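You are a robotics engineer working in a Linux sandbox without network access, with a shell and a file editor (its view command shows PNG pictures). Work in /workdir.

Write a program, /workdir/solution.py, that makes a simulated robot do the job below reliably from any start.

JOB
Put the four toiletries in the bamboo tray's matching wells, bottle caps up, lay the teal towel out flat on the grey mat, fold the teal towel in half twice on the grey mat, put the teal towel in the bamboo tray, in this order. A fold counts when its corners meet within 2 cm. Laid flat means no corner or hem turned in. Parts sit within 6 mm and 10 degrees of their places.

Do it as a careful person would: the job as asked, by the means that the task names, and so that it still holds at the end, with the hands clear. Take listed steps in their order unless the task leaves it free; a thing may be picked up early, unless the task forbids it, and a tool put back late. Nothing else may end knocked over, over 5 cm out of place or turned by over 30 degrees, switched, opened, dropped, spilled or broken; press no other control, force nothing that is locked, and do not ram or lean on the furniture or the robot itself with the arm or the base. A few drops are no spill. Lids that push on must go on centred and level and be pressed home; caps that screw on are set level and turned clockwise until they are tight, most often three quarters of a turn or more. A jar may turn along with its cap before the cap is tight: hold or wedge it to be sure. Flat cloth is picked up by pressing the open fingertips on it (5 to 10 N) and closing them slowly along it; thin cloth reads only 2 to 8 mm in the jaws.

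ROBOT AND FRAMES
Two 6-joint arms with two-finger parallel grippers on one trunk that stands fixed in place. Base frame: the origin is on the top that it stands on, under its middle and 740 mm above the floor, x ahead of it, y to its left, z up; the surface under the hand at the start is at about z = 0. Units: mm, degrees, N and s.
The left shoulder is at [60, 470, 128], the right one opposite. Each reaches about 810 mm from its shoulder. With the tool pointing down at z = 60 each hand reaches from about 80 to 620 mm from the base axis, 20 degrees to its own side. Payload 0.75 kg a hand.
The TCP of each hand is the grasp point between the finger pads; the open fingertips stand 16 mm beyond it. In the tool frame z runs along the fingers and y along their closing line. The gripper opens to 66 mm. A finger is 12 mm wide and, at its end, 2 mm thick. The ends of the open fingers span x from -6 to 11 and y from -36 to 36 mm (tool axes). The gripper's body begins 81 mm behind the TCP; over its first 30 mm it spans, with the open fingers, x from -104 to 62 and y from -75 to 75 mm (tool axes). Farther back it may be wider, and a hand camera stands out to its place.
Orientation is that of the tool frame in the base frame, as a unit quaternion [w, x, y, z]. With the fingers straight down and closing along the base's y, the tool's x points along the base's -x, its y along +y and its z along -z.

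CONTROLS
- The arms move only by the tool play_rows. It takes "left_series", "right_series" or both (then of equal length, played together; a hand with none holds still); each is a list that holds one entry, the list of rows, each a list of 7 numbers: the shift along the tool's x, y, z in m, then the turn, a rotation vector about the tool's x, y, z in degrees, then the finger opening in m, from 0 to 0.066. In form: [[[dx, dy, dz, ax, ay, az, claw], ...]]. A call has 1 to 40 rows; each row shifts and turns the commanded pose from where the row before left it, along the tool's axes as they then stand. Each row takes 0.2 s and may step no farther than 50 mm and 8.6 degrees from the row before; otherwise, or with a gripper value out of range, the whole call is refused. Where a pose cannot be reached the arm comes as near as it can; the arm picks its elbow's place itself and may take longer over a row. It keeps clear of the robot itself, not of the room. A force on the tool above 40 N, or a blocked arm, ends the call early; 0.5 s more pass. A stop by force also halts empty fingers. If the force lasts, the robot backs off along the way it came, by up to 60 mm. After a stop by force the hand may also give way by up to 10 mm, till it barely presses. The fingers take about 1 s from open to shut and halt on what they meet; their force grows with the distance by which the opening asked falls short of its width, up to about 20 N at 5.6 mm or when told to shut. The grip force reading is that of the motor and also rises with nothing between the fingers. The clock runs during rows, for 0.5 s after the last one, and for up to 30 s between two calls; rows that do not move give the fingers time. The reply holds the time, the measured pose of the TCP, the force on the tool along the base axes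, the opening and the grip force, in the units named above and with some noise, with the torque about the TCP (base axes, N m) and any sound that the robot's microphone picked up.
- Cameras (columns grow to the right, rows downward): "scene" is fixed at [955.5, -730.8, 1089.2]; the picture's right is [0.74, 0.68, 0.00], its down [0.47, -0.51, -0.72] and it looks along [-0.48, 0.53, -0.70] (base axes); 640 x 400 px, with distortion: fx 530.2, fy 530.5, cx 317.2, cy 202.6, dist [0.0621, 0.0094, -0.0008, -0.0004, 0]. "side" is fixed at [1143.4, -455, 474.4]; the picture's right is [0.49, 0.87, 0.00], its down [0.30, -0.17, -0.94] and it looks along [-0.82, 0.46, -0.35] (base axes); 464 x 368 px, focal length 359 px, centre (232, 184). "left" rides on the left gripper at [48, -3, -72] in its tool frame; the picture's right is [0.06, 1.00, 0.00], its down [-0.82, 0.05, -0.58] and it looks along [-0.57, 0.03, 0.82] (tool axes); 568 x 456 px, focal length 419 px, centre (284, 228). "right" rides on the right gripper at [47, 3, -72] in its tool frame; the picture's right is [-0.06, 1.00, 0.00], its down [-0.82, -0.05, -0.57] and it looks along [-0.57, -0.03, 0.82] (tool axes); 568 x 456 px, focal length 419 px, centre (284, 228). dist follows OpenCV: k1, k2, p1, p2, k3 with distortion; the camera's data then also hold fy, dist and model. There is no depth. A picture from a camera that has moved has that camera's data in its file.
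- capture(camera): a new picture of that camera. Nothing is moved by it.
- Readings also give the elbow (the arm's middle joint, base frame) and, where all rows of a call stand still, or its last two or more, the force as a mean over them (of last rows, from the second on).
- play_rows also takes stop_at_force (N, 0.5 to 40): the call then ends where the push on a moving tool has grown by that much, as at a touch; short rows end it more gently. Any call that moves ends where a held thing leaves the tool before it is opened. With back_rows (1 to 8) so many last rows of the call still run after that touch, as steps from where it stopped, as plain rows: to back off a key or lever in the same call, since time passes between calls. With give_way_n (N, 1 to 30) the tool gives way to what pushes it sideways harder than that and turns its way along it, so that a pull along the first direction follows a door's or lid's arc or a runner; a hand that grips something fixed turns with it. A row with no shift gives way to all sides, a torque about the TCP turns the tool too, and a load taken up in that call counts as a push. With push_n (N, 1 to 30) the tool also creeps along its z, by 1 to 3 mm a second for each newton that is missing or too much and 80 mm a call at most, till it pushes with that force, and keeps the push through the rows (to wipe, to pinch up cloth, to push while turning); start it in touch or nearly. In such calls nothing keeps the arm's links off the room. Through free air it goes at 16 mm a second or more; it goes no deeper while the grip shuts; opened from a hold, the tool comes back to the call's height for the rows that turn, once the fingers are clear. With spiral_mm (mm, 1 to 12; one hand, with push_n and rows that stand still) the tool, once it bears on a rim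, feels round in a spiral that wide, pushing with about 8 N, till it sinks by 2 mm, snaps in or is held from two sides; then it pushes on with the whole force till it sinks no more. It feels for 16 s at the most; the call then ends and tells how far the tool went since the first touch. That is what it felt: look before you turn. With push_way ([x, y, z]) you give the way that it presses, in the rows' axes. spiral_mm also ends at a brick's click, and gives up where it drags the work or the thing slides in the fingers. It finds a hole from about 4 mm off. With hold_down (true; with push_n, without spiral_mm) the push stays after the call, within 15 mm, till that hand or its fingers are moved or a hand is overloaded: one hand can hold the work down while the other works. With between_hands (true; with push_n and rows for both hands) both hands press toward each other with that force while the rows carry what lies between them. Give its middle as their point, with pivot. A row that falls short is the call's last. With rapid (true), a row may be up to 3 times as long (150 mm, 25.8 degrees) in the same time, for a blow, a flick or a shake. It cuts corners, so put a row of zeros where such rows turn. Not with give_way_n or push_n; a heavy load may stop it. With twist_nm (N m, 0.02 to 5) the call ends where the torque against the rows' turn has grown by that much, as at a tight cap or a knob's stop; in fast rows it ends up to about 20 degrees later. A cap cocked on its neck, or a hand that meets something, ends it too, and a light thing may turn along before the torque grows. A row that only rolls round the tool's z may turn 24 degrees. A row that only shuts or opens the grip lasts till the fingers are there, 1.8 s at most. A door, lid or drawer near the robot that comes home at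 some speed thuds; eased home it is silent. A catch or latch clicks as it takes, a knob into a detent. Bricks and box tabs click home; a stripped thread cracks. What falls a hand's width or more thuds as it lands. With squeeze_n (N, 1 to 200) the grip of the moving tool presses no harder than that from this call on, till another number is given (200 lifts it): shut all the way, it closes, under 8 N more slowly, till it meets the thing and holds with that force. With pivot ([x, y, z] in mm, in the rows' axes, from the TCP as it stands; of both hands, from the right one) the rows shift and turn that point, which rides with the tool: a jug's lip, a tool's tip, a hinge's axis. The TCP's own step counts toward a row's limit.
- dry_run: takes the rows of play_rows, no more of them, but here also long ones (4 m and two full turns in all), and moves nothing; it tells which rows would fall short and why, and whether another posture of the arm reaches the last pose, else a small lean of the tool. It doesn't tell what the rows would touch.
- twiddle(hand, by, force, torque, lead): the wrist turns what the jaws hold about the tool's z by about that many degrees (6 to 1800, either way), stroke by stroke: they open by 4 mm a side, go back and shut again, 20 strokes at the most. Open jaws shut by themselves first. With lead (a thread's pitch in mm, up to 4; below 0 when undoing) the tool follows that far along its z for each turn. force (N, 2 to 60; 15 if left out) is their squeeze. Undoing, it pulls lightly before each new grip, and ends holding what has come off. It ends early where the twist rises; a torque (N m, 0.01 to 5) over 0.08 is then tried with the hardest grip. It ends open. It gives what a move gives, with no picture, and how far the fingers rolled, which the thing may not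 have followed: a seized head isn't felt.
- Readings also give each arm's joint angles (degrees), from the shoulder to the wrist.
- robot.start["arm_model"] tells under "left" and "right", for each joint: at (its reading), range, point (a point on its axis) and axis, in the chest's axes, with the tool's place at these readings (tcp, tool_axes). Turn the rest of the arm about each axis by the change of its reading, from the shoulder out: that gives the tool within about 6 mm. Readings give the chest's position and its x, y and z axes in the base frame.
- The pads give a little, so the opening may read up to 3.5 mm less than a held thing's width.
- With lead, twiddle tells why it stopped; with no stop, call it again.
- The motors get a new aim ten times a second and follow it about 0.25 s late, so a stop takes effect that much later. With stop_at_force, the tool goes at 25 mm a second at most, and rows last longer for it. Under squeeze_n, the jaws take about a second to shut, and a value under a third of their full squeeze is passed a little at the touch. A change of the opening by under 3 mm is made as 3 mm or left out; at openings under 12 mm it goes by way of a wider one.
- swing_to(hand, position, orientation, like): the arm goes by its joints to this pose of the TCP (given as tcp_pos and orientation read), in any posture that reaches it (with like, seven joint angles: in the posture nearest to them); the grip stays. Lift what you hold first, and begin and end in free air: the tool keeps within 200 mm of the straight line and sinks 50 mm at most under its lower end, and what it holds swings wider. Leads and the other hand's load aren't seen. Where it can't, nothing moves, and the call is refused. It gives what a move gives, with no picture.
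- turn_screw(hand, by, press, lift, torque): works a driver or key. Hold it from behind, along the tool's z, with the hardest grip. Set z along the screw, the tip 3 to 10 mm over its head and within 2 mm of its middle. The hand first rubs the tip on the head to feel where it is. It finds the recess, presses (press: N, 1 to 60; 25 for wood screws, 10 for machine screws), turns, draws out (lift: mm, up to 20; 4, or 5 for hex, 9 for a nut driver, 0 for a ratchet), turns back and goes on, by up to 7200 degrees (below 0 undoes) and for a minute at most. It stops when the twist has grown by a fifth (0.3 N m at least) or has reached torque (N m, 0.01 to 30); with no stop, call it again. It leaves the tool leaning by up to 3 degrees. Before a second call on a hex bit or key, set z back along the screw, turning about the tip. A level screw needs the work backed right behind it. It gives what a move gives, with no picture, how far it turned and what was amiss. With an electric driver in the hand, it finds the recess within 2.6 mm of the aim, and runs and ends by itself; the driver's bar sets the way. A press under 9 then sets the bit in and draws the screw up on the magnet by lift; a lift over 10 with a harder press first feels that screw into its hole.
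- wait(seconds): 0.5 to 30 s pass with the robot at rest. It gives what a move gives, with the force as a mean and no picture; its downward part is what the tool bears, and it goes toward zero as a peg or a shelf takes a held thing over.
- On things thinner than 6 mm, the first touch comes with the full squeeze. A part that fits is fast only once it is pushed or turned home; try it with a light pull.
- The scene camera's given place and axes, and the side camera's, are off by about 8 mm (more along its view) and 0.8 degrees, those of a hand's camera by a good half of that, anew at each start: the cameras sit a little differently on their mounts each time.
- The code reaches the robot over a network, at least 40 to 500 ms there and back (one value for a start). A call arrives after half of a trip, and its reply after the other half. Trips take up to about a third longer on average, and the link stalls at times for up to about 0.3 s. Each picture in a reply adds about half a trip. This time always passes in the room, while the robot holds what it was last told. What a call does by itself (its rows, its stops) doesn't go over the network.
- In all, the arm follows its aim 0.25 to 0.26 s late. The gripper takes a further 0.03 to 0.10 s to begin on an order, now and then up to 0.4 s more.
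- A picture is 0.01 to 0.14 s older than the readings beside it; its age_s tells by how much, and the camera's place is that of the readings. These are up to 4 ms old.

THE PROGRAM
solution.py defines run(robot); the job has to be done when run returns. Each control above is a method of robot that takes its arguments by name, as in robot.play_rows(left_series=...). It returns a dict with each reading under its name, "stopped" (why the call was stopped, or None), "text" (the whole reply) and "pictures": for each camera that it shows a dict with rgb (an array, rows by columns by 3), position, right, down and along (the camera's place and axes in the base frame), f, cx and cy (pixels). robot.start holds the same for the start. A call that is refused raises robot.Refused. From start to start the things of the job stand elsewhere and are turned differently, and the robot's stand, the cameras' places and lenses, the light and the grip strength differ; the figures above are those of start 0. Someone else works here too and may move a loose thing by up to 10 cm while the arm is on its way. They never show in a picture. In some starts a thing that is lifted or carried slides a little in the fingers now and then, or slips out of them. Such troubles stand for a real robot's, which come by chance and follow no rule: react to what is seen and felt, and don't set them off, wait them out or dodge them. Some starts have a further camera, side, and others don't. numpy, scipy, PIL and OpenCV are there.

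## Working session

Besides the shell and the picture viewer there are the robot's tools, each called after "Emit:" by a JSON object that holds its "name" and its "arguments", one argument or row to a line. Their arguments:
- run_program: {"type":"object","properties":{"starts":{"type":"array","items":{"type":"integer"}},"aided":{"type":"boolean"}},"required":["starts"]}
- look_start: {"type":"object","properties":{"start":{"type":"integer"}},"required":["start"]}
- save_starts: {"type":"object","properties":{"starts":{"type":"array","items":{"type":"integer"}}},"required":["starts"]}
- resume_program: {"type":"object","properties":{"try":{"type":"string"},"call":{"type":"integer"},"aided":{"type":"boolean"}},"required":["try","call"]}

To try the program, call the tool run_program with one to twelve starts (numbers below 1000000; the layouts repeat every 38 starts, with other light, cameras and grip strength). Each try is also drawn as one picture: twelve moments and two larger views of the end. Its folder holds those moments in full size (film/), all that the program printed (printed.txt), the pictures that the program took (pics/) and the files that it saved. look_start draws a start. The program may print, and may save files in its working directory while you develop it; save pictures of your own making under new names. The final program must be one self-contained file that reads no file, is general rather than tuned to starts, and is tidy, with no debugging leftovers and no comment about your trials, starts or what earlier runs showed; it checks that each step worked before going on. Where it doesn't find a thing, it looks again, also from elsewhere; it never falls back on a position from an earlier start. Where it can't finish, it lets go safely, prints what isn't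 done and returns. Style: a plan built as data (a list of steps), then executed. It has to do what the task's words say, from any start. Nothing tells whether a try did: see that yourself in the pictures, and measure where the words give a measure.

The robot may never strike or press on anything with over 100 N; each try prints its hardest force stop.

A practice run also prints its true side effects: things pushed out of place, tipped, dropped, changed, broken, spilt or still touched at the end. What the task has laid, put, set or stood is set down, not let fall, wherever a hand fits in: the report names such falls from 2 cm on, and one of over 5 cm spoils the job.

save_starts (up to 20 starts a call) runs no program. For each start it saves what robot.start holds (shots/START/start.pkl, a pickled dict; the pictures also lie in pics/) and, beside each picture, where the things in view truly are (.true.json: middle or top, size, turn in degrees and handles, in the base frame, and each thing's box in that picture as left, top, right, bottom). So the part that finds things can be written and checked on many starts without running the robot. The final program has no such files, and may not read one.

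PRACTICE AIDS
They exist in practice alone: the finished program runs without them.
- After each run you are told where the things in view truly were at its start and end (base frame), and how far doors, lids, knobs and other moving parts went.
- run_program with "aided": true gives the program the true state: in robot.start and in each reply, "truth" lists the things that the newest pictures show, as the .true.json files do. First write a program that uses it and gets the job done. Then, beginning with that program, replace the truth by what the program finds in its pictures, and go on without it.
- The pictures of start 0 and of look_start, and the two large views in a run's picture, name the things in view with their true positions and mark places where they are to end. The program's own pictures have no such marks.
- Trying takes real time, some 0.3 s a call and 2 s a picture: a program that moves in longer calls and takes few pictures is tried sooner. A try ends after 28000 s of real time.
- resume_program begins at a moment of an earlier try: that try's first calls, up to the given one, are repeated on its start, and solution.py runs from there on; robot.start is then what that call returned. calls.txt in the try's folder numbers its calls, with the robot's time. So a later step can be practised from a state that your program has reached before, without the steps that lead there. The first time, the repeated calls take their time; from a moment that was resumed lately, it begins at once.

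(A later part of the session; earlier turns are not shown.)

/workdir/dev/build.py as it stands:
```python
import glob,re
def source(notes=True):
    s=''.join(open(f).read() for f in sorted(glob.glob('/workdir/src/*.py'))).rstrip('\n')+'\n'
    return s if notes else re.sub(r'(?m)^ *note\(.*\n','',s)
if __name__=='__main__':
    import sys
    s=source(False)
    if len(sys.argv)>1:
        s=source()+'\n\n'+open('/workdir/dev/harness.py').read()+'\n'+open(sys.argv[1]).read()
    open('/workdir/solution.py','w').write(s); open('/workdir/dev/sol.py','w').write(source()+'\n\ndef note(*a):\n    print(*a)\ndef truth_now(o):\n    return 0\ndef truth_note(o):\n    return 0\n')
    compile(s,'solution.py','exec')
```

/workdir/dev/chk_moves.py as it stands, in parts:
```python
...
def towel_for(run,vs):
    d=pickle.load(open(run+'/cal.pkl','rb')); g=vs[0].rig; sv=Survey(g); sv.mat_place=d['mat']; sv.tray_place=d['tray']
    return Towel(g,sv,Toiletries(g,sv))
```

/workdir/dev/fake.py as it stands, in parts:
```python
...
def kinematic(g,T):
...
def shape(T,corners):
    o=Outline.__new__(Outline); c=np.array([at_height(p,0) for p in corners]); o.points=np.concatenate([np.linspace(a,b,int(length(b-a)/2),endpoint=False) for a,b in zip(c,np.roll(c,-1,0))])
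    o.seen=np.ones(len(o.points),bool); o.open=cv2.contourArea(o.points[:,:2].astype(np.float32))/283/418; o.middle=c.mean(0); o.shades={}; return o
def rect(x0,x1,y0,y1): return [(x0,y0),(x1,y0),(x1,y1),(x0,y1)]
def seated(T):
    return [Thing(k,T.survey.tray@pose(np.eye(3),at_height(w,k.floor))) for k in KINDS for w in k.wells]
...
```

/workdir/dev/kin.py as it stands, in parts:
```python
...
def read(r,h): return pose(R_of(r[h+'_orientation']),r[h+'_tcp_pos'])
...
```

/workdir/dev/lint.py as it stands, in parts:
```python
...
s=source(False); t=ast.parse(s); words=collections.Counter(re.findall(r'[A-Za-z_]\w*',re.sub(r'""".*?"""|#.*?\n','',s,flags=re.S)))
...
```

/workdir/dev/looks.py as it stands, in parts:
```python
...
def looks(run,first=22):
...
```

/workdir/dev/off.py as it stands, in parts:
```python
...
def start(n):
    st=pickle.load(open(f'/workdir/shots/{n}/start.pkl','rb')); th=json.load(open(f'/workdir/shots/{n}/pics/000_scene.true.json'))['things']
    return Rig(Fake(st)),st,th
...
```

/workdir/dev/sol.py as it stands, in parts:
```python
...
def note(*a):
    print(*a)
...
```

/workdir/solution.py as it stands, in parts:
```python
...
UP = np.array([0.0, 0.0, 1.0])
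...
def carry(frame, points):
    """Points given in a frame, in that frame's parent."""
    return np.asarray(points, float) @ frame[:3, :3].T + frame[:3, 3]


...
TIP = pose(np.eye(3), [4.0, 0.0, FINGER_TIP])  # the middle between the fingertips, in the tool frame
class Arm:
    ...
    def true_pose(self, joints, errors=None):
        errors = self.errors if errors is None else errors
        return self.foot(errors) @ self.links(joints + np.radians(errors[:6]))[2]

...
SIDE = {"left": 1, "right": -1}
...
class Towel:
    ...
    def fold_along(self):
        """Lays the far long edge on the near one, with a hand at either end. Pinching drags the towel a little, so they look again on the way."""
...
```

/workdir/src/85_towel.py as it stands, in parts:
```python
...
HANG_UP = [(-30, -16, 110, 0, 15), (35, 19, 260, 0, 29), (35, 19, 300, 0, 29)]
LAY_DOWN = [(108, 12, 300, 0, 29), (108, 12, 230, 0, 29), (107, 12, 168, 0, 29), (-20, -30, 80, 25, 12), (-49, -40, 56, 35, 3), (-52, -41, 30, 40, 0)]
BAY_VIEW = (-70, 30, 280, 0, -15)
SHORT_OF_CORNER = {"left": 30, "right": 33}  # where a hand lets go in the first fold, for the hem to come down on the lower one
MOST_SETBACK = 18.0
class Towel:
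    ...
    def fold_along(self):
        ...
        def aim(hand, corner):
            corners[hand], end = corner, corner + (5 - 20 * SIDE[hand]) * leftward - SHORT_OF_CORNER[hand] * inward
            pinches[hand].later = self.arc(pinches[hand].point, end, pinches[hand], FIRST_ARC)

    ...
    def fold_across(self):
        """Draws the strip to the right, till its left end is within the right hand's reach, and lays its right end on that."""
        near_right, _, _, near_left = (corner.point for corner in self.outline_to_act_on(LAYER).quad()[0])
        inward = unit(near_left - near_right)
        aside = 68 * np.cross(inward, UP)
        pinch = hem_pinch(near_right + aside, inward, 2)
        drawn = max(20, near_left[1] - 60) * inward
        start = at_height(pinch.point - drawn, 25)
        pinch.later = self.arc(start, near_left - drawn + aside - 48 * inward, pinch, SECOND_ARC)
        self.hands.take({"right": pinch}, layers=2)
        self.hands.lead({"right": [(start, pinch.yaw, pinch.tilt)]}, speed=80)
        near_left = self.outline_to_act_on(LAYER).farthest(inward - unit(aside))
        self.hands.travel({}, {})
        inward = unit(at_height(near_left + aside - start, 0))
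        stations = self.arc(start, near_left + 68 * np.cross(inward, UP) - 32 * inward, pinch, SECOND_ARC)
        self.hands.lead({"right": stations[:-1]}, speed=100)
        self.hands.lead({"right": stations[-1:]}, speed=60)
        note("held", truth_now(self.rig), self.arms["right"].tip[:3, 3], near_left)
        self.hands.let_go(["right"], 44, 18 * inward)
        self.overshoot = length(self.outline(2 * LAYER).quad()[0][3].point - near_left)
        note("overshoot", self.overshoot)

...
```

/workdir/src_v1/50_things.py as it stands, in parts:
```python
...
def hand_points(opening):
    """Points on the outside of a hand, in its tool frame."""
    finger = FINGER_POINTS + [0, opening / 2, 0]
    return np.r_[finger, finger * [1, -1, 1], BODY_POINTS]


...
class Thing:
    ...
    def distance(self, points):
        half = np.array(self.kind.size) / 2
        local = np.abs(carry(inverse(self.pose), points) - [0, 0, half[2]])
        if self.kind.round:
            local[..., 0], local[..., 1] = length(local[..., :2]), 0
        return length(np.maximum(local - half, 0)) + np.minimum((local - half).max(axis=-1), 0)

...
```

```bash
cd /workdir; python3 - <<'E'
p='src/85_towel.py'; s=open(p).read()
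def rep(a,b):
    global s
    assert s.count(a)==1,(a,s.count(a)); s=s.replace(a,b)
rep('corner + (5 - 20 * SIDE[hand]) * leftward','corner + (8 - 20 * SIDE[hand]) * leftward')
rep('{"left": 30, "right": 33}','{"left": 30, "right": 31}')
rep('near_left + 68 * np.cross(inward, UP) - 32 * inward','near_left + 70 * np.cross(inward, UP) - 31 * inward')
rep('LAY_DOWN = [(108, 12, 300, 0, 29), (108, 12, 230, 0, 29), (107, 12, 168, 0, 29), (-20, -30, 80, 25, 12), (-49, -40, 56, 35, 3), (-52, -41, 30, 40, 0)]',
    'LAY_DOWN = [(104, 9, 300, 0, 29), (104, 9, 230, 0, 29), (103, 9, 168, 0, 29), (-24, -32, 80, 25, 12), (-53, -41, 56, 35, 3), (-56, -42, 30, 40, 0)]')
open(p,'w').write(s)
p='src/20_arm.py'; s=open(p).read(); open(p,'w').write(s.rstrip('\n')+'\n')
E
python3 dev/build.py; python3 dev/lint.py; diff solution.py sol_v1.py; cat dev/fake.py | head -80; timeout 550 python3 dev/fake.py runs/029_start24 runs/029_start28 runs/029_start2 2>&1 | tail -60
```

```text
undefined set()
2021 lines
352a353
> 
1734c1735
< LAY_DOWN = [(104, 9, 300, 0, 29), (104, 9, 230, 0, 29), (103, 9, 168, 0, 29), (-24, -32, 80, 25, 12), (-53, -41, 56, 35, 3), (-56, -42, 30, 40, 0)]
---
> LAY_DOWN = [(108, 12, 300, 0, 29), (108, 12, 230, 0, 29), (107, 12, 168, 0, 29), (-20, -30, 80, 25, 12), (-49, -40, 56, 35, 3), (-52, -41, 30, 40, 0)]
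1736c1737
< SHORT_OF_CORNER = {"left": 30, "right": 31}  # where a hand lets go in the first fold, for the hem to come down on the lower one
---
> SHORT_OF_CORNER = {"left": 30, "right": 33}  # where a hand lets go in the first fold, for the hem to come down on the lower one
1905c1906
<             corners[hand], end = corner, corner + (8 - 20 * SIDE[hand]) * leftward - SHORT_OF_CORNER[hand] * inward
---
>             corners[hand], end = corner, corner + (5 - 20 * SIDE[hand]) * leftward - SHORT_OF_CORNER[hand] * inward
1935c1936
<         stations = self.arc(start, near_left + 70 * np.cross(inward, UP) - 31 * inward, pinch, SECOND_ARC)
---
>         stations = self.arc(start, near_left + 68 * np.cross(inward, UP) - 32 * inward, pinch, SECOND_ARC)
"""A kinematic stand-in: executes rows exactly, so that programs can be dry-tested offline."""
import sys; sys.path.insert(0,'/workdir/dev')
from chk_moves import *
import sol
class Kin:
    class Refused(Exception): pass
    def __init__(s,g): s.g=g; s.gap={h:66. for h in HANDS}; s.cloth=4.; s.room=1e9
    def reply(s):
        r={'stopped':None}
        for h,a in s.g.arms.items():
            T=a.links(a.next)[2]; q=Rotation.from_matrix(T[:3,:3]).as_quat()
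            r.update({h+'_orientation':np.roll(q,1),h+'_tcp_pos':T[:3,3],h+'_finger_gap':max(s.cloth,a.opening),h+'_wrist_force':[0,0,12],h+'_joint angles':np.insert(np.degrees(a.next),2,0)})
        return r
    def play_rows(s,**k): return s.reply()
    def wait(s,**k): return s.reply()
def kinematic(g,T):
    k=Kin(g); g.robot=k
    for a in g.arms.values():
        a.next=a.joints.copy()
        def commands(path,push=0.0,a=a):
            a.next=np.array(path[-1])
            for j in path:
                P=carry(a.true_pose(np.array(j)),hand_points(a.opening)); r=min(t.distance(P).min() for t in T.toiletries.things)
                k.room=min(k.room,r)
            return list(path)
        a.commands=commands
    return k
def shape(T,corners):
    o=Outline.__new__(Outline); c=np.array([at_height(p,0) for p in corners]); o.points=np.concatenate([np.linspace(a,b,int(length(b-a)/2),endpoint=False) for a,b in zip(c,np.roll(c,-1,0))])
    o.seen=np.ones(len(o.points),bool); o.open=cv2.contourArea(o.points[:,:2].astype(np.float32))/283/418; o.middle=c.mean(0); o.shades={}; return o
def rect(x0,x1,y0,y1): return [(x0,y0),(x1,y0),(x1,y1),(x0,y1)]
def seated(T):
    return [Thing(k,T.survey.tray@pose(np.eye(3),at_height(w,k.floor))) for k in KINDS for w in k.wells]
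if __name__=='__main__':
  sol.note=lambda *a: print('     ',*a) if a[0] in('MOVE','pinch') else 0
  sol.tw=lambda:None
  for run in sys.argv[1:]:
    i,vs,o,t=looks(run)[0]; T=towel_for(run,vs); k=kinematic(T.rig,T); x,y=T.survey.mat_place[:2]; T.toiletries.things=seated(T); T.rig.arms['left'].wall=T.survey.tray_place[1]+285; print(run,x,y)
    RealOutline=sol.Outline
    def go(name,f,*shapes):
        t0=time.time(); k.room=1e9; shapes=list(shapes)
        T.outline=lambda z=0: shapes.pop(0) if len(shapes)>1 else shapes[0]
        try: f(); print('  ok',name,round(time.time()-t0,1),'room',round(k.room))
        except Failed as e: print('  FAILED',name,e); T.hands.holds.clear()
        T.hands.travel({},{})
    T.rig.look=lambda cam: None
    go('draw',T.open_up,o)
    go('diag',T.open_up,shape(T,[(400,-440),(440,-200),(290,60),(250,-150)]))
    go('spread',T.open_up,shape(T,[(410,-465),(430,-46),(165,-24),(160,-150)]))
    go('spread2',T.open_up,shape(T,rect(200,480,y-208,y+208)))
    class O:
        def __init__(s,*a,**k): pass
        def corner_near(s,p,r=0): return p
    sol.Outline=O
    go('fold1',T.fold_along,shape(T,rect(x-150,x+133,y-209,y+209)))
    k.cloth=7
    go('fold2',T.fold_across,shape(T,rect(x-135,x+5,y-209,y+209)),shape(T,rect(x-135,x+5,-358,60)))
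    k.cloth=12; T.toiletries.look_round=lambda *a:0; T.look=lambda:[]; T.toiletries.look_from=lambda *a:0
    go('pack',T.pack,shape(T,rect(x-135,x+10,-145,60)))
    k.cloth=4
    for h in HANDS: go('strip '+h,lambda:T.hands.strip(h),o)
    T.last=Move({}); go('fetch',T.open_up,shape(T,rect(x-100,x+50,y+330,y+480)))
    sol.Outline=RealOutline
  ok spread2 0.7 room 18
      pinch left [554. 108.   1.] [-0.   -0.31 -0.95] 180 right [ 554. -270.    1.] [ 0.  0. -1.] 0
  ok fold1 0.3 room 6
      pinch right [ 369. -273.    2.] [-0.    0.12 -0.99] 0
  ok fold2 0.3 room 91
      pinch left [329.  38.   7.] [-0.   -0.24 -0.97] 0
  ok pack 0.6 room 12
  ok strip left 0.1 room 146
  ok strip right 0.1 room 233
      MOVE fetch
      pinch left [411. 324.  18.] [ 0.  0. -1.] 0
  ok fetch 2.4 room 23
runs/029_start28 384.7981037809015 20.928830039504486
      MOVE draw
      pinch right [ 442. -326.    0.] [ 0.  0. -1.] 0
  ok draw 1.4 room 143
      MOVE diagonal
      pinch left [296.  23.   0.] [ 0.  0. -1.] 180 right [ 394. -402.    0.] [ 0.  0. -1.] 180
  ok diag 1.9 room 60
      MOVE spread1
      pinch left [414. -67.   1.] [-0.02 -0.41 -0.91] 180 right [ 398. -429.    0.] [ 0.  0. -1.] 180
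  ok spread 1.5 room 59
      MOVE spread-1
      pinch left [215. 207.   1.] [ 0.  0. -1.] 0 right [ 215. -165.    1.] [ 0.  0. -1.] 180
  ok spread2 0.7 room 17
      pinch left [503. 210.   1.] [ 0.  0. -1.] 180 right [ 503. -168.    1.] [ 0.  0. -1.] 0
  ok fold1 0.4 room 5
      pinch right [ 318. -171.    2.] [-0.    0.12 -0.99] 0
  ok fold2 0.3 room 165
      pinch left [278.  38.   7.] [-0.   -0.24 -0.97] 0
  ok pack 0.6 room 11
  ok strip left 0.1 room 144
  ok strip right 0.1 room 162
      MOVE fetch
      pinch left [360. 426.  18.] [ 0.  0. -1.] 0
  ok fetch 2.0 room 23
runs/029_start2 379.46145554641174 -28.32623154776473
      MOVE draw
      pinch right [ 355. -238.    0.] [ 0.47  0.18 -0.87] 0
  ok draw 1.3 room 147
      MOVE diagonal
      pinch left [296.  23.   0.] [ 0.  0. -1.] 180 right [ 394. -402.    0.] [ 0.  0. -1.] 180
  ok diag 1.6 room 62
      MOVE spread1
      pinch left [414. -67.   1.] [-0.02 -0.41 -0.91] 180 right [ 398. -429.    0.] [ 0.  0. -1.] 180
  ok spread 1.3 room 57
      MOVE spread-1
      pinch left [215. 158.   1.] [ 0.  0. -1.] 0 right [ 215. -214.    1.] [ 0.  0. -1.] 180
  ok spread2 0.7 room 17
      pinch left [497. 161.   1.] [ 0.  0. -1.] 180 right [ 497. -217.    1.] [ 0.  0. -1.] 0
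  ok fold1 0.4 room 6
      pinch right [ 312. -220.    2.] [-0.    0.12 -0.99] 0
  ok fold2 0.3 room 130
      pinch left [273.  38.   7.] [ 0.   -0.24 -0.97] 0
  ok pack 0.6 room 10
  ok strip left 0.1 room 146
  ok strip right 0.1 room 193
      MOVE fetch
      pinch left [354. 377.  18.] [ 0.  0. -1.] 0
  ok fetch 2.1 room 23
```

```bash
cd /workdir; cat > /tmp/room1.py <<'E'
import sys; sys.path.insert(0,'/workdir/dev')
from fake import *
import fake
sol.note=lambda *a:0; sol.tw=lambda:None
for run in sys.argv[1:]:
    i,vs,o,t=looks(run)[0]; T=towel_for(run,vs); k=kinematic(T.rig,T); x,y=T.survey.mat_place[:2]; T.toiletries.things=seated(T); T.rig.arms['left'].wall=T.survey.tray_place[1]+285; print(run,x,y)
    T.rig.look=lambda cam: None
    a=T.rig.arms['left']; old=a.commands
    def commands(path,push=0.0):
        best=(1e9,)
        for n,j in enumerate(path):
            H=hand_points(a.opening); P=carry(a.true_pose(np.array(j)),H)
            for t in T.toiletries.things:
                d=t.distance(P); m=d.argmin()
                if d[m]<best[0]: best=(round(d[m],1),n,len(path),t.kind.name,H[m].round(),P[m].round(),(a.true_pose(np.array(j))@TIP)[:3,3].round())
        print('   ',best); return old(path,push)
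    a.commands=commands
    class O:
        def __init__(s,*a,**k): pass
        def corner_near(s,p,r=0): return p
    R=sol.Outline; sol.Outline=O
    sh=shape(T,rect(x-150,x+133,y-209,y+209)); T.outline=lambda z=0: sh
    T.fold_along(); sol.Outline=R
E
timeout 300 python3 /tmp/room1.py runs/029_start24 runs/029_start28 runs/029_start2; sed -n 340,356p solution.py; cat src/50_things.py
```

```text
runs/029_start24 436.1730632310462 -80.86739616465657
    (np.float64(53.9), 16, 18, 'soap', array([ 74., -24., -54.]), array([530., 196.,  86.]), array([554., 108.,  41.]))
    (np.float64(31.8), 2, 3, 'soap', array([ 74., -24., -54.]), array([530., 196.,  58.]), array([554., 108.,  13.]))
    (np.float64(26.0), 3, 4, 'soap', array([ 74., -24., -54.]), array([530., 196.,  46.]), array([554., 108.,   1.]))
    (np.float64(28.2), 0, 3, 'soap', array([ 74., -24., -54.]), array([530., 196.,  52.]), array([554., 108.,   7.]))
    (np.float64(42.0), 0, 13, 'soap', array([ 74., -24., -54.]), array([524., 195.,  75.]), array([548., 108.,  27.]))
    (np.float64(6.2), 7, 8, 'shampoo', array([ 74., -24., -54.]), array([289., 188.,  80.]), array([333., 116.,  22.]))
    (np.float64(6.9), 0, 7, 'shampoo', array([ 74., -24., -54.]), array([286., 188.,  87.]), array([330., 116.,  29.]))
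runs/029_start28 384.7981037809015 20.928830039504486
    (np.float64(70.9), 17, 18, 'soap', array([ 14., -40.,   0.]), array([463., 220.,  57.]), array([503., 210.,  41.]))
    (np.float64(52.9), 2, 3, 'soap', array([ 74., -24., -54.]), array([479., 280.,  83.]), array([503., 210.,  13.]))
    (np.float64(43.2), 3, 4, 'soap', array([ 74., -24., -54.]), array([479., 280.,  71.]), array([503., 210.,   1.]))
    (np.float64(47.6), 0, 3, 'soap', array([ 74., -24., -54.]), array([479., 280.,  77.]), array([503., 210.,   7.]))
    (np.float64(62.8), 0, 14, 'soap', array([ 74., -24., -54.]), array([473., 280.,  97.]), array([497., 210.,  27.]))
    (np.float64(5.4), 7, 8, 'shampoo', array([ 74., -24., -54.]), array([238., 290.,  80.]), array([282., 218.,  22.]))
    (np.float64(5.8), 0, 7, 'shampoo', array([ 74., -24., -54.]), array([235., 290.,  87.]), array([279., 218.,  29.]))
runs/029_start2 379.46145554641174 -28.32623154776473
    (np.float64(70.3), 16, 17, 'soap', array([ 14., -40.,   0.]), array([458., 170.,  57.]), array([497., 161.,  41.]))
    (np.float64(52.2), 2, 3, 'soap', array([ 74., -24., -54.]), array([473., 231.,  83.]), array([497., 161.,  13.]))
    (np.float64(42.3), 3, 4, 'soap', array([ 74., -24., -54.]), array([473., 231.,  71.]), array([497., 161.,   1.]))
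    (np.float64(46.8), 0, 3, 'soap', array([ 74., -24., -54.]), array([473., 231.,  77.]), array([497., 161.,   7.]))
    (np.float64(62.3), 0, 14, 'soap', array([ 74., -24., -54.]), array([468., 231.,  97.]), array([492., 161.,  27.]))
    (np.float64(5.8), 7, 8, 'shampoo', array([ 74., -24., -54.]), array([233., 240.,  80.]), array([276., 169.,  22.]))
    (np.float64(6.4), 0, 7, 'shampoo', array([ 74., -24., -54.]), array([229., 240.,  87.]), array([273., 169.,  29.]))
                    arm.stopped()
                return stopped
        return None

    def grip(self, openings, seconds=0.2, **options):
        """Works the fingers while the arms stand still."""
        count = max(1, round(seconds / ROW_TIME))
        return self.play({hand: [self.arms[hand].command] * count for hand in openings}, openings, **options)

    def look(self, camera):
        return View(self, camera, self.robot.capture(camera=camera)["pictures"][camera])


# ---------------------------------------------------------------- pictures

FINGER_PIECES = [np.array([[x, y, z] for z, xs, ys in piece for x in xs for y in ys], float) for piece in (
    [(16, (-2, 10), (0, 2)), (-24, (-8, 19), (0, 14)), (-52, (-13, 24), (0, 24))],


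# ---------------------------------------------------------------- toiletries: shapes and grasps

def rounded_box(size, radius):
    """Points on the corners of a box with rounded edges that stands on the origin."""
    ball = np.array([along(yaw) * np.cos(tilt) + UP * np.sin(tilt) for yaw in range(0, 360, 30) for tilt in np.radians(range(-90, 91, 30))])
    corners = np.array(list(itertools.product((-1, 1), repeat=3))) * (np.array(size) / 2 - radius) + UP * size[2] / 2
    return (corners[:, None] + radius * ball).reshape(-1, 3)


def rings(*profile):
    return np.array([radius * along(yaw) + UP * z for radius, z in profile for yaw in range(0, 360, 10)])


@dataclass(frozen=True, eq=False)
class Kind:
    """A toiletry. Its own frame lies in the middle of its foot and has the tray's axes when it stands in its well."""
    name: str
    size: tuple
    parts: list  # convex parts, each in front of the next: (points, colours)
    badge: tuple  # the colour that gives it away, and how high that is
    wells: list
    floor: float
    grip_height: float
    grip_yaws: tuple
    round: bool = False


SOAP = Kind("soap", (62.0, 46.0, 22.0), [(rounded_box((62, 46, 22), 2.5), ["pink"])], ("pink", 18.0), [SOAP_WELL], 16.0, 11.0, (0, 180))
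CARTON = Kind("toothpaste", (20.0, 40.0, 75.0), [(rounded_box((20, 40, 0.2), 0.1) + UP * 74.8, ["white"]),
                                                  (rounded_box((20, 40, 75), 0.8), ["white", "red"])], ("red", 68.0),
              [CARTON_WELL], TRAY_FLOOR, 38.0, (0, 90, 180, 270))
BOTTLE = Kind("shampoo", (30.0, 30.0, 78.0), [(rings((9.6, 62.5), (9.6, 77.2), (8.8, 78)), ["white"]),
                                               (rings((14.5, 0), (15, 0.5), (15, 54.8), (10, 62.5)), ["glossy"])], ("green", 38.0),
              BOTTLE_WELLS, TRAY_FLOOR, 32.0, tuple(range(0, 360, 15)), round=True)
KINDS = (BOTTLE, SOAP, CARTON)
FINGER_ROOM = 9.0
FINGER_POINTS = np.array([piece[i] + share * (piece[j] - piece[i]) for piece in FINGER_PIECES for share in np.linspace(0, 1, 6)
                          for i in range(len(piece) - 4) for j in range(i // 4 * 4 + 4, i // 4 * 4 + 8)])
BODY_POINTS = np.concatenate(BODY_PIECES)


def hand_points(opening):
    """Points on the outside of a hand, in its tool frame."""
    finger = FINGER_POINTS + [0, opening / 2, 0]
    return np.r_[finger, finger * [1, -1, 1], BODY_POINTS]


@dataclass(eq=False)
class Thing:
    kind: Kind
    pose: np.ndarray

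    @property
    def middle(self):
        return carry(self.pose, [0, 0, self.kind.size[2] / 2])

    @property
    def upright(self):
        return self.pose[2, 2] > np.cos(np.radians(8))

    def resting(self, level=0.0):
        """The same thing, raised or lowered to touch a level."""
        lowest = min(carry(self.pose, points)[:, 2].min() for points, _ in self.kind.parts)
        return Thing(self.kind, shifted(self.pose, UP * (level - lowest)))

    def outline(self):
        """Points on its outside, in its own frame."""
        x, y, z = self.kind.size
        points = box_points([-x / 2, -y / 2, 0], [x / 2, y / 2, z], 10)
        if self.kind.round:
            points[:, :2] *= np.minimum(1, x / 2 / np.maximum(length(points[:, :2]), 1))[:, None]
        return points

    def distance(self, points):
        half = np.array(self.kind.size) / 2
        local = np.abs(carry(inverse(self.pose), points) - [0, 0, half[2]])
        if self.kind.round:
            local[..., 0], local[..., 1] = length(local[..., :2]), 0
        return length(np.maximum(local - half, 0)) + np.minimum((local - half).max(axis=-1), 0)

    def width(self, tool):
        """Its width along a tool's closing line."""
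        line = np.abs(self.pose[:3, :3].T @ tool[:3, 1])
        return self.kind.size[0] + line[2] * self.kind.size[2] / 2 if self.kind.round else float(line @ self.kind.size)


def clearance(points, things, tray):
    """The least distance of points from the things, the tray and the wall; negative under the table's top."""
    local = carry(inverse(tray), points)
    over_rim = np.maximum(local[:, 2] - TRAY_RIM, 0)
    outside = length(np.maximum(np.abs(local[:, :2]) - TRAY_HALF, 0))
    in_bay = np.maximum(np.min(np.array(TOWEL_BAY_SIZE) / 2 - np.abs(local[:, :2] - TOWEL_BAY[:2]), axis=1), 0)
    over_floor = local[:, 2] - TRAY_FLOOR * (outside == 0)
    return min([np.hypot(outside + in_bay, over_rim).min(), 3 * over_floor.min(), tray[1, 3] + WALL_BEYOND_TRAY - points[:, 1].max()]
               + [thing.distance(points).min() for thing in things])
```

```bash
cd /workdir; grep -n "MAT_SIZE\b.*=\|^TOWEL_\|^BODY_PIECES" -A1 solution.py | head -30; sed -n 353,372p solution.py; grep -n "def lies_within" -A8 solution.py; head -3 src/30_view.py | cat -A | head -4; for f in src/*.py; do echo $f; head -3 $f | cut -c1-40 | cat -A; tail -2 $f | cut -c1-30| cat -A; done
```

```text
372:BODY_PIECES = [box_points([-104, -75, -111], [62, 75, -81], 19), box_points([26, -24, -100], [74, 24, -54], 16),
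373-               box_points([-45, -45, -240], [45, 45, -111], 45)]
--
542:MAT_SIZE = np.array([340.0, 470.0])
543-TRAY_HALF, TRAY_RIM, TRAY_FLOOR = 135.0, 24.0, 6.0
544:TOWEL_BAY, TOWEL_BAY_SIZE = np.array([0.0, 31.0, TRAY_RIM]), (258.0, 196.0)
545-BOTTLE_WELLS = [np.array([-102.5, -101.4, TRAY_RIM]), np.array([-45.2, -101.4, TRAY_RIM])]
--
1347:TOWEL_SIZE = np.array([283.0, 418.0])
1348-LAYER = 4.0
# ---------------------------------------------------------------- pictures

FINGER_PIECES = [np.array([[x, y, z] for z, xs, ys in piece for x in xs for y in ys], float) for piece in (
    [(16, (-2, 10), (0, 2)), (-24, (-8, 19), (0, 14)), (-52, (-13, 24), (0, 24))],
    [(-42, (-30, 24), (2, 45)), (-60, (-60, 24), (2, 45))])]


def box_points(low, high, step):
    """Points all over the faces of a box."""
    axes = [np.linspace(a, b, int(np.ceil((b - a) / step)) + 1) for a, b in zip(low, high)]
    points = np.stack(np.meshgrid(*axes), axis=-1).reshape(-1, 3)
    return points[np.any((points == low) | (points == high), axis=1)]


def finger_pieces(gap):
    """The convex pieces of both fingers, in the tool frame."""
    return [(piece + [0, gap / 2, 0]) * [1, side, 1] for side in (-1, 1) for piece in FINGER_PIECES]


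BODY_PIECES = [box_points([-104, -75, -111], [62, 75, -81], 19), box_points([26, -24, -100], [74, 24, -54], 16),
1466:    def lies_within(self, frame, size):
1467-        return np.all(np.abs(carry(inverse(frame), self.points)[:, :2]) < np.divide(size, 2))
1468-
1469-    def edge_share(self, a, b):
1470-        """Along how much of the way between two points an edge shows: the outline, or the shadow that a layer casts on the next."""
1471-        ahead, aside = np.meshgrid(np.arange(25, length(b - a) - 25, 3.0), np.arange(-36, 36.5, 1.0), indexing="ij")
1472-        strip = a + ahead[..., None] * unit(b - a) + aside[..., None] * np.cross(UP, unit(b - a))
1473-        strength = np.exp(-(KDTree(self.points).query(strip)[0] / 4) ** 2)
1474-        for view, shade in self.shades.items():
$
$
# ---------------------------------------------------------------- pictures$
src/10_head.py
"""Packs a bamboo tray: four toiletries $
$
Lengths are in mm. Angles given as plain$
    return turn(lean * axis) @$
$
src/20_arm.py
$
# --------------------------------------$
$
    def look(self, camera):$
        return View(self, came$
src/30_view.py
$
$
# --------------------------------------$
    return Edges(centre + radi$
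$
src/40_survey.py
$
# --------------------------------------$
$
        values = values + step$
    return values$
src/50_things.py
$
$
# --------------------------------------$
    return min([np.hypot(outsi$
               + [thing.distan$
src/55_see_things.py
$
$
# --------------------------------------$
        values = robust_fit(mi$
    return placed(values), int$
src/60_toiletries.py
$
$
# --------------------------------------$
        if self.arm.opening < $
            self.let_go()$
src/70_see_towel.py
$
$
# --------------------------------------$
            best = ndimage.max$
        return best[np.abs(asi$
src/80_cloth.py
$
$
# --------------------------------------$
        spots = [self.survey.m$
        self.move({hand: [self$
src/85_towel.py
$
$
# --------------------------------------$
        self.hands.let_go(["le$
        self.views = self.look$
src/90_plan.py
$
$
# --------------------------------------$
    left = execute(make_plan(R$
    print("not done: " + "; ".$
```

```bash
cd /workdir; for r in runs/039_*; do echo $r; grep -B1 -A0 "DONE lay" $r/dbg.txt | cut -c1-330 | head -2; done; grep -h "mat" runs/039_start62/dbg.txt | head -3 | cut -c1-300; ls runs/039_start62
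```

```text
runs/039_start62
[233 464s] KEPT step2.pkl call 233
[233 464s] DONE lay the towel out flat on the mat pairs [284, 500, 418, 406, 501, 284]
runs/039_start63
[211 366s] KEPT step2.pkl call 211
[211 366s] DONE lay the towel out flat on the mat pairs [285, 502, 413, 418, 506, 285]
runs/039_start64
[302 620s] KEPT step2.pkl call 302
[302 620s] DONE lay the towel out flat on the mat pairs [285, 501, 409, 415, 501, 285]
runs/039_start65
[219 414s] KEPT step2.pkl call 219
[219 414s] DONE lay the towel out flat on the mat pairs [285, 498, 417, 407, 502, 281]
runs/039_start66
[232 398s] KEPT step2.pkl call 232
[232 398s] DONE lay the towel out flat on the mat pairs [284, 503, 419, 411, 503, 284]
runs/039_start67
[265 453s] KEPT step2.pkl call 265
[265 453s] DONE lay the towel out flat on the mat pairs [283, 501, 410, 418, 500, 280]
runs/039_start68
[278 488s] KEPT step2.pkl call 278
[278 488s] DONE lay the towel out flat on the mat pairs [282, 501, 418, 410, 502, 283]
runs/039_start69
[214 356s] KEPT step2.pkl call 214
[214 356s] DONE lay the towel out flat on the mat pairs [284, 502, 419, 409, 502, 284]
runs/039_start70
[237 408s] KEPT step2.pkl call 237
[237 408s] DONE lay the towel out flat on the mat pairs [285, 505, 419, 411, 502, 285]
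runs/039_start71
[278 528s] KEPT step2.pkl call 278
[278 528s] DONE lay the towel out flat on the mat pairs [284, 500, 416, 411, 503, 284]
runs/039_start72
[289 512s] KEPT step2.pkl call 289
[289 512s] DONE lay the towel out flat on the mat pairs [285, 499, 417, 407, 501, 282]
runs/039_start73
[238 453s] KEPT step2.pkl call 238
[238 453s] DONE lay the towel out flat on the mat pairs [285, 474, 414, 390, 500, 268]
[0 0s] sound {('left', 'mat'): 0, ('right', 'mat'): 0, ('left', 'tray'): 0}
[23 38s] sound {('left', 'mat'): 384, ('right', 'mat'): 545, ('left', 'tray'): 794}
[23 38s] DONE find the mat and the tray pairs [106, 166, 146, 227, 251, 195]
cal.pkl
calls.txt
dbg.txt
film
film.png
log.pkl
pics
printed.txt
solution.py
step1.pkl
step2.pkl
step3.pkl
step4.pkl
step5.pkl
step6.pkl
```

```bash
cd /workdir; for r in runs/039_*; do echo $r; grep -B4 "DONE lay" $r/dbg.txt | grep look | tail -1 | cut -c1-330; done; grep -n "def truth_note" -A14 dev/harness.py; python3 - <<'E'
import pickle,glob,numpy as np
for r in sorted(glob.glob('runs/039_*')):
    try:
        f=open(r+'/log.pkl','rb'); x=pickle.load(f)
        t=x[2].get('truth') if isinstance(x,(list,tuple)) else None
        print(r,[ (k.get('name'),k.get('middle') or k.get('top')) for k in t if 'mat' in k.get('name','')] if t else type(x))
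    except Exception as e: print(r,e)
E
```

```text
runs/039_start62
[233 464s] look open 0.99 top 10.0 own [[284, 126, 5], [568, 122, 8], [570, -284, 7], [286, -292, 4]] seen [(286, -292, 90), (568, -287, 91), (286, 126, 93), (568, 123, 94)]
runs/039_start63
[428 793s] look open 1.0 top 9.0 own [[565, 128, 3], [283, 125, 3], [287, -292, 3], [572, -283, 9]] seen [(285, 125, 87), (567, 125, 90), (287, -294, 94), (570, -289, 95)]
runs/039_start64
[302 620s] look open 1.0 top 12.0 own [[278, -285, 3], [563, -287, 3], [562, 128, 3], [277, 124, 8]] seen [(281, -288, 87), (568, -290, 89), (565, 130, 93), (281, 125, 94)]
runs/039_start65
[439 857s] look open 0.99 top 12.0 own [[278, -185, 3], [548, -175, 3], [559, 232, 7], [274, 227, 4]] seen [(275, 226, 88), (277, -189, 89), (559, 229, 100), (553, -188, 106)]
runs/039_start66
[232 398s] look open 0.99 top 8.0 own [[238, 230, 3], [522, 224, 4], [519, -187, 3], [235, -189, 3]] seen [(520, -189, 83), (522, 227, 88), (237, -189, 90), (237, 230, 94)]
runs/039_start67
[265 453s] look open 1.0 top 8.0 own [[568, -283, 3], [285, -287, 4], [286, 131, 3], [566, 127, 3]] seen [(290, -288, 87), (574, -286, 90), (572, 130, 90), (292, 133, 91)]
runs/039_start68
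[278 488s] look open 1.0 top 10.0 own [[287, 132, 4], [569, 126, 3], [566, -284, 7], [283, -286, 6]] seen [(573, -281, 90), (290, 134, 94), (570, 131, 95), (293, -282, 105)]
runs/039_start69
[214 356s] look open 0.99 top 8.0 own [[505, 236, 3], [221, 224, 3], [231, -185, 8], [515, -183, 5]] seen [(221, 227, 86), (516, -182, 90), (507, 237, 90), (232, -183, 95)]
runs/039_start70
[237 408s] look open 1.0 top 8.0 own [[564, -190, 3], [279, -185, 3], [278, 226, 4], [563, 229, 3]] seen [(281, -186, 87), (566, 234, 87), (279, 230, 88), (568, -189, 89)]
runs/039_start71
[278 528s] look open 1.0 top 9.0 own [[564, -187, 3], [280, -184, 3], [283, 227, 4], [567, 229, 3]] seen [(281, -185, 87), (284, 230, 90), (570, 232, 90), (568, -188, 97)]
runs/039_start72
[289 512s] look open 1.0 top 14.0 own [[559, -248, 3], [274, -238, 4], [285, 169, 14], [567, 169, 3]] seen [(272, -238, 90), (568, 168, 90), (285, 169, 96), (557, -247, 98)]
runs/039_start73
[281 540s] look open 0.97 top 18.0 own [[555, 136, 5], [274, 128, 4], [276, -281, 4], [555, -282, 5]] seen [(560, -281, 86), (272, 129, 87), (556, 140, 90), (280, -283, 94)]
55:def truth_note(o):
56-    t=tw()
57-    if not t: return ''
58-    return f"open {t['lies_open']} top {t['top_z']} own {np.array(t['own_corners']).astype(int).tolist()} seen {[(*c.point[:2].round().astype(int).tolist(),round(c.angle)) for c in o.corners()]}"
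59-def truth_now(g):
60-    g.look('scene'); t=tw()
61-    return t and np.array(t['own_corners']).astype(int).tolist()
62-def quad_note(o):
63-    cs,stray=o.quad(); P=np.array([c.point[:2] for c in cs]); C=twc()
64-    d=np.linalg.norm(C[:,None,:2]-C[None,:,:2],axis=2)
65-    dbg('QUAD',P.round().astype(int).tolist(),'sides',length(P-np.roll(P,1,axis=0)),'ang',[round(c.angle) for c in cs],'stray',round(stray,1),'pairs',d[np.triu_indices(4,1)].round().astype(int).tolist())
runs/039_start62 [('grey mat', [435.0, -80.0, 0.0])]
runs/039_start63 [('grey mat', [435.0, -80.0, 0.0])]
runs/039_start64 [('grey mat', [435.0, -80.0, 0.0])]
runs/039_start65 [('grey mat', [435.0, 20.0, 0.0])]
runs/039_start66 [('grey mat', [385.0, 20.0, 0.0])]
runs/039_start67 [('grey mat', [435.0, -80.0, 0.0])]
runs/039_start68 [('grey mat', [435.0, -80.0, 0.0])]
runs/039_start69 [('grey mat', [385.0, 20.0, 0.0])]
runs/039_start70 [('grey mat', [435.0, 20.0, 0.0])]
runs/039_start71 [('grey mat', [435.0, 20.0, 0.0])]
runs/039_start72 [('grey mat', [435.0, -30.0, 0.0])]
runs/039_start73 [('grey mat', [435.0, -80.0, 0.0])]
```

```bash
cd /workdir; python3 dev/build.py; python3 - <<'E'
import re
s=open('solution.py').read()
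print([s[:m.start()].count('\n') for m in re.finditer(r'\n\n\n\n',s)], 'note(' in s, 'truth' in s, max(map(len,s.split('\n'))))
E
cp solution.py sol_v2.py; cp -r src src_v2
```

```text
[] False False 150
```

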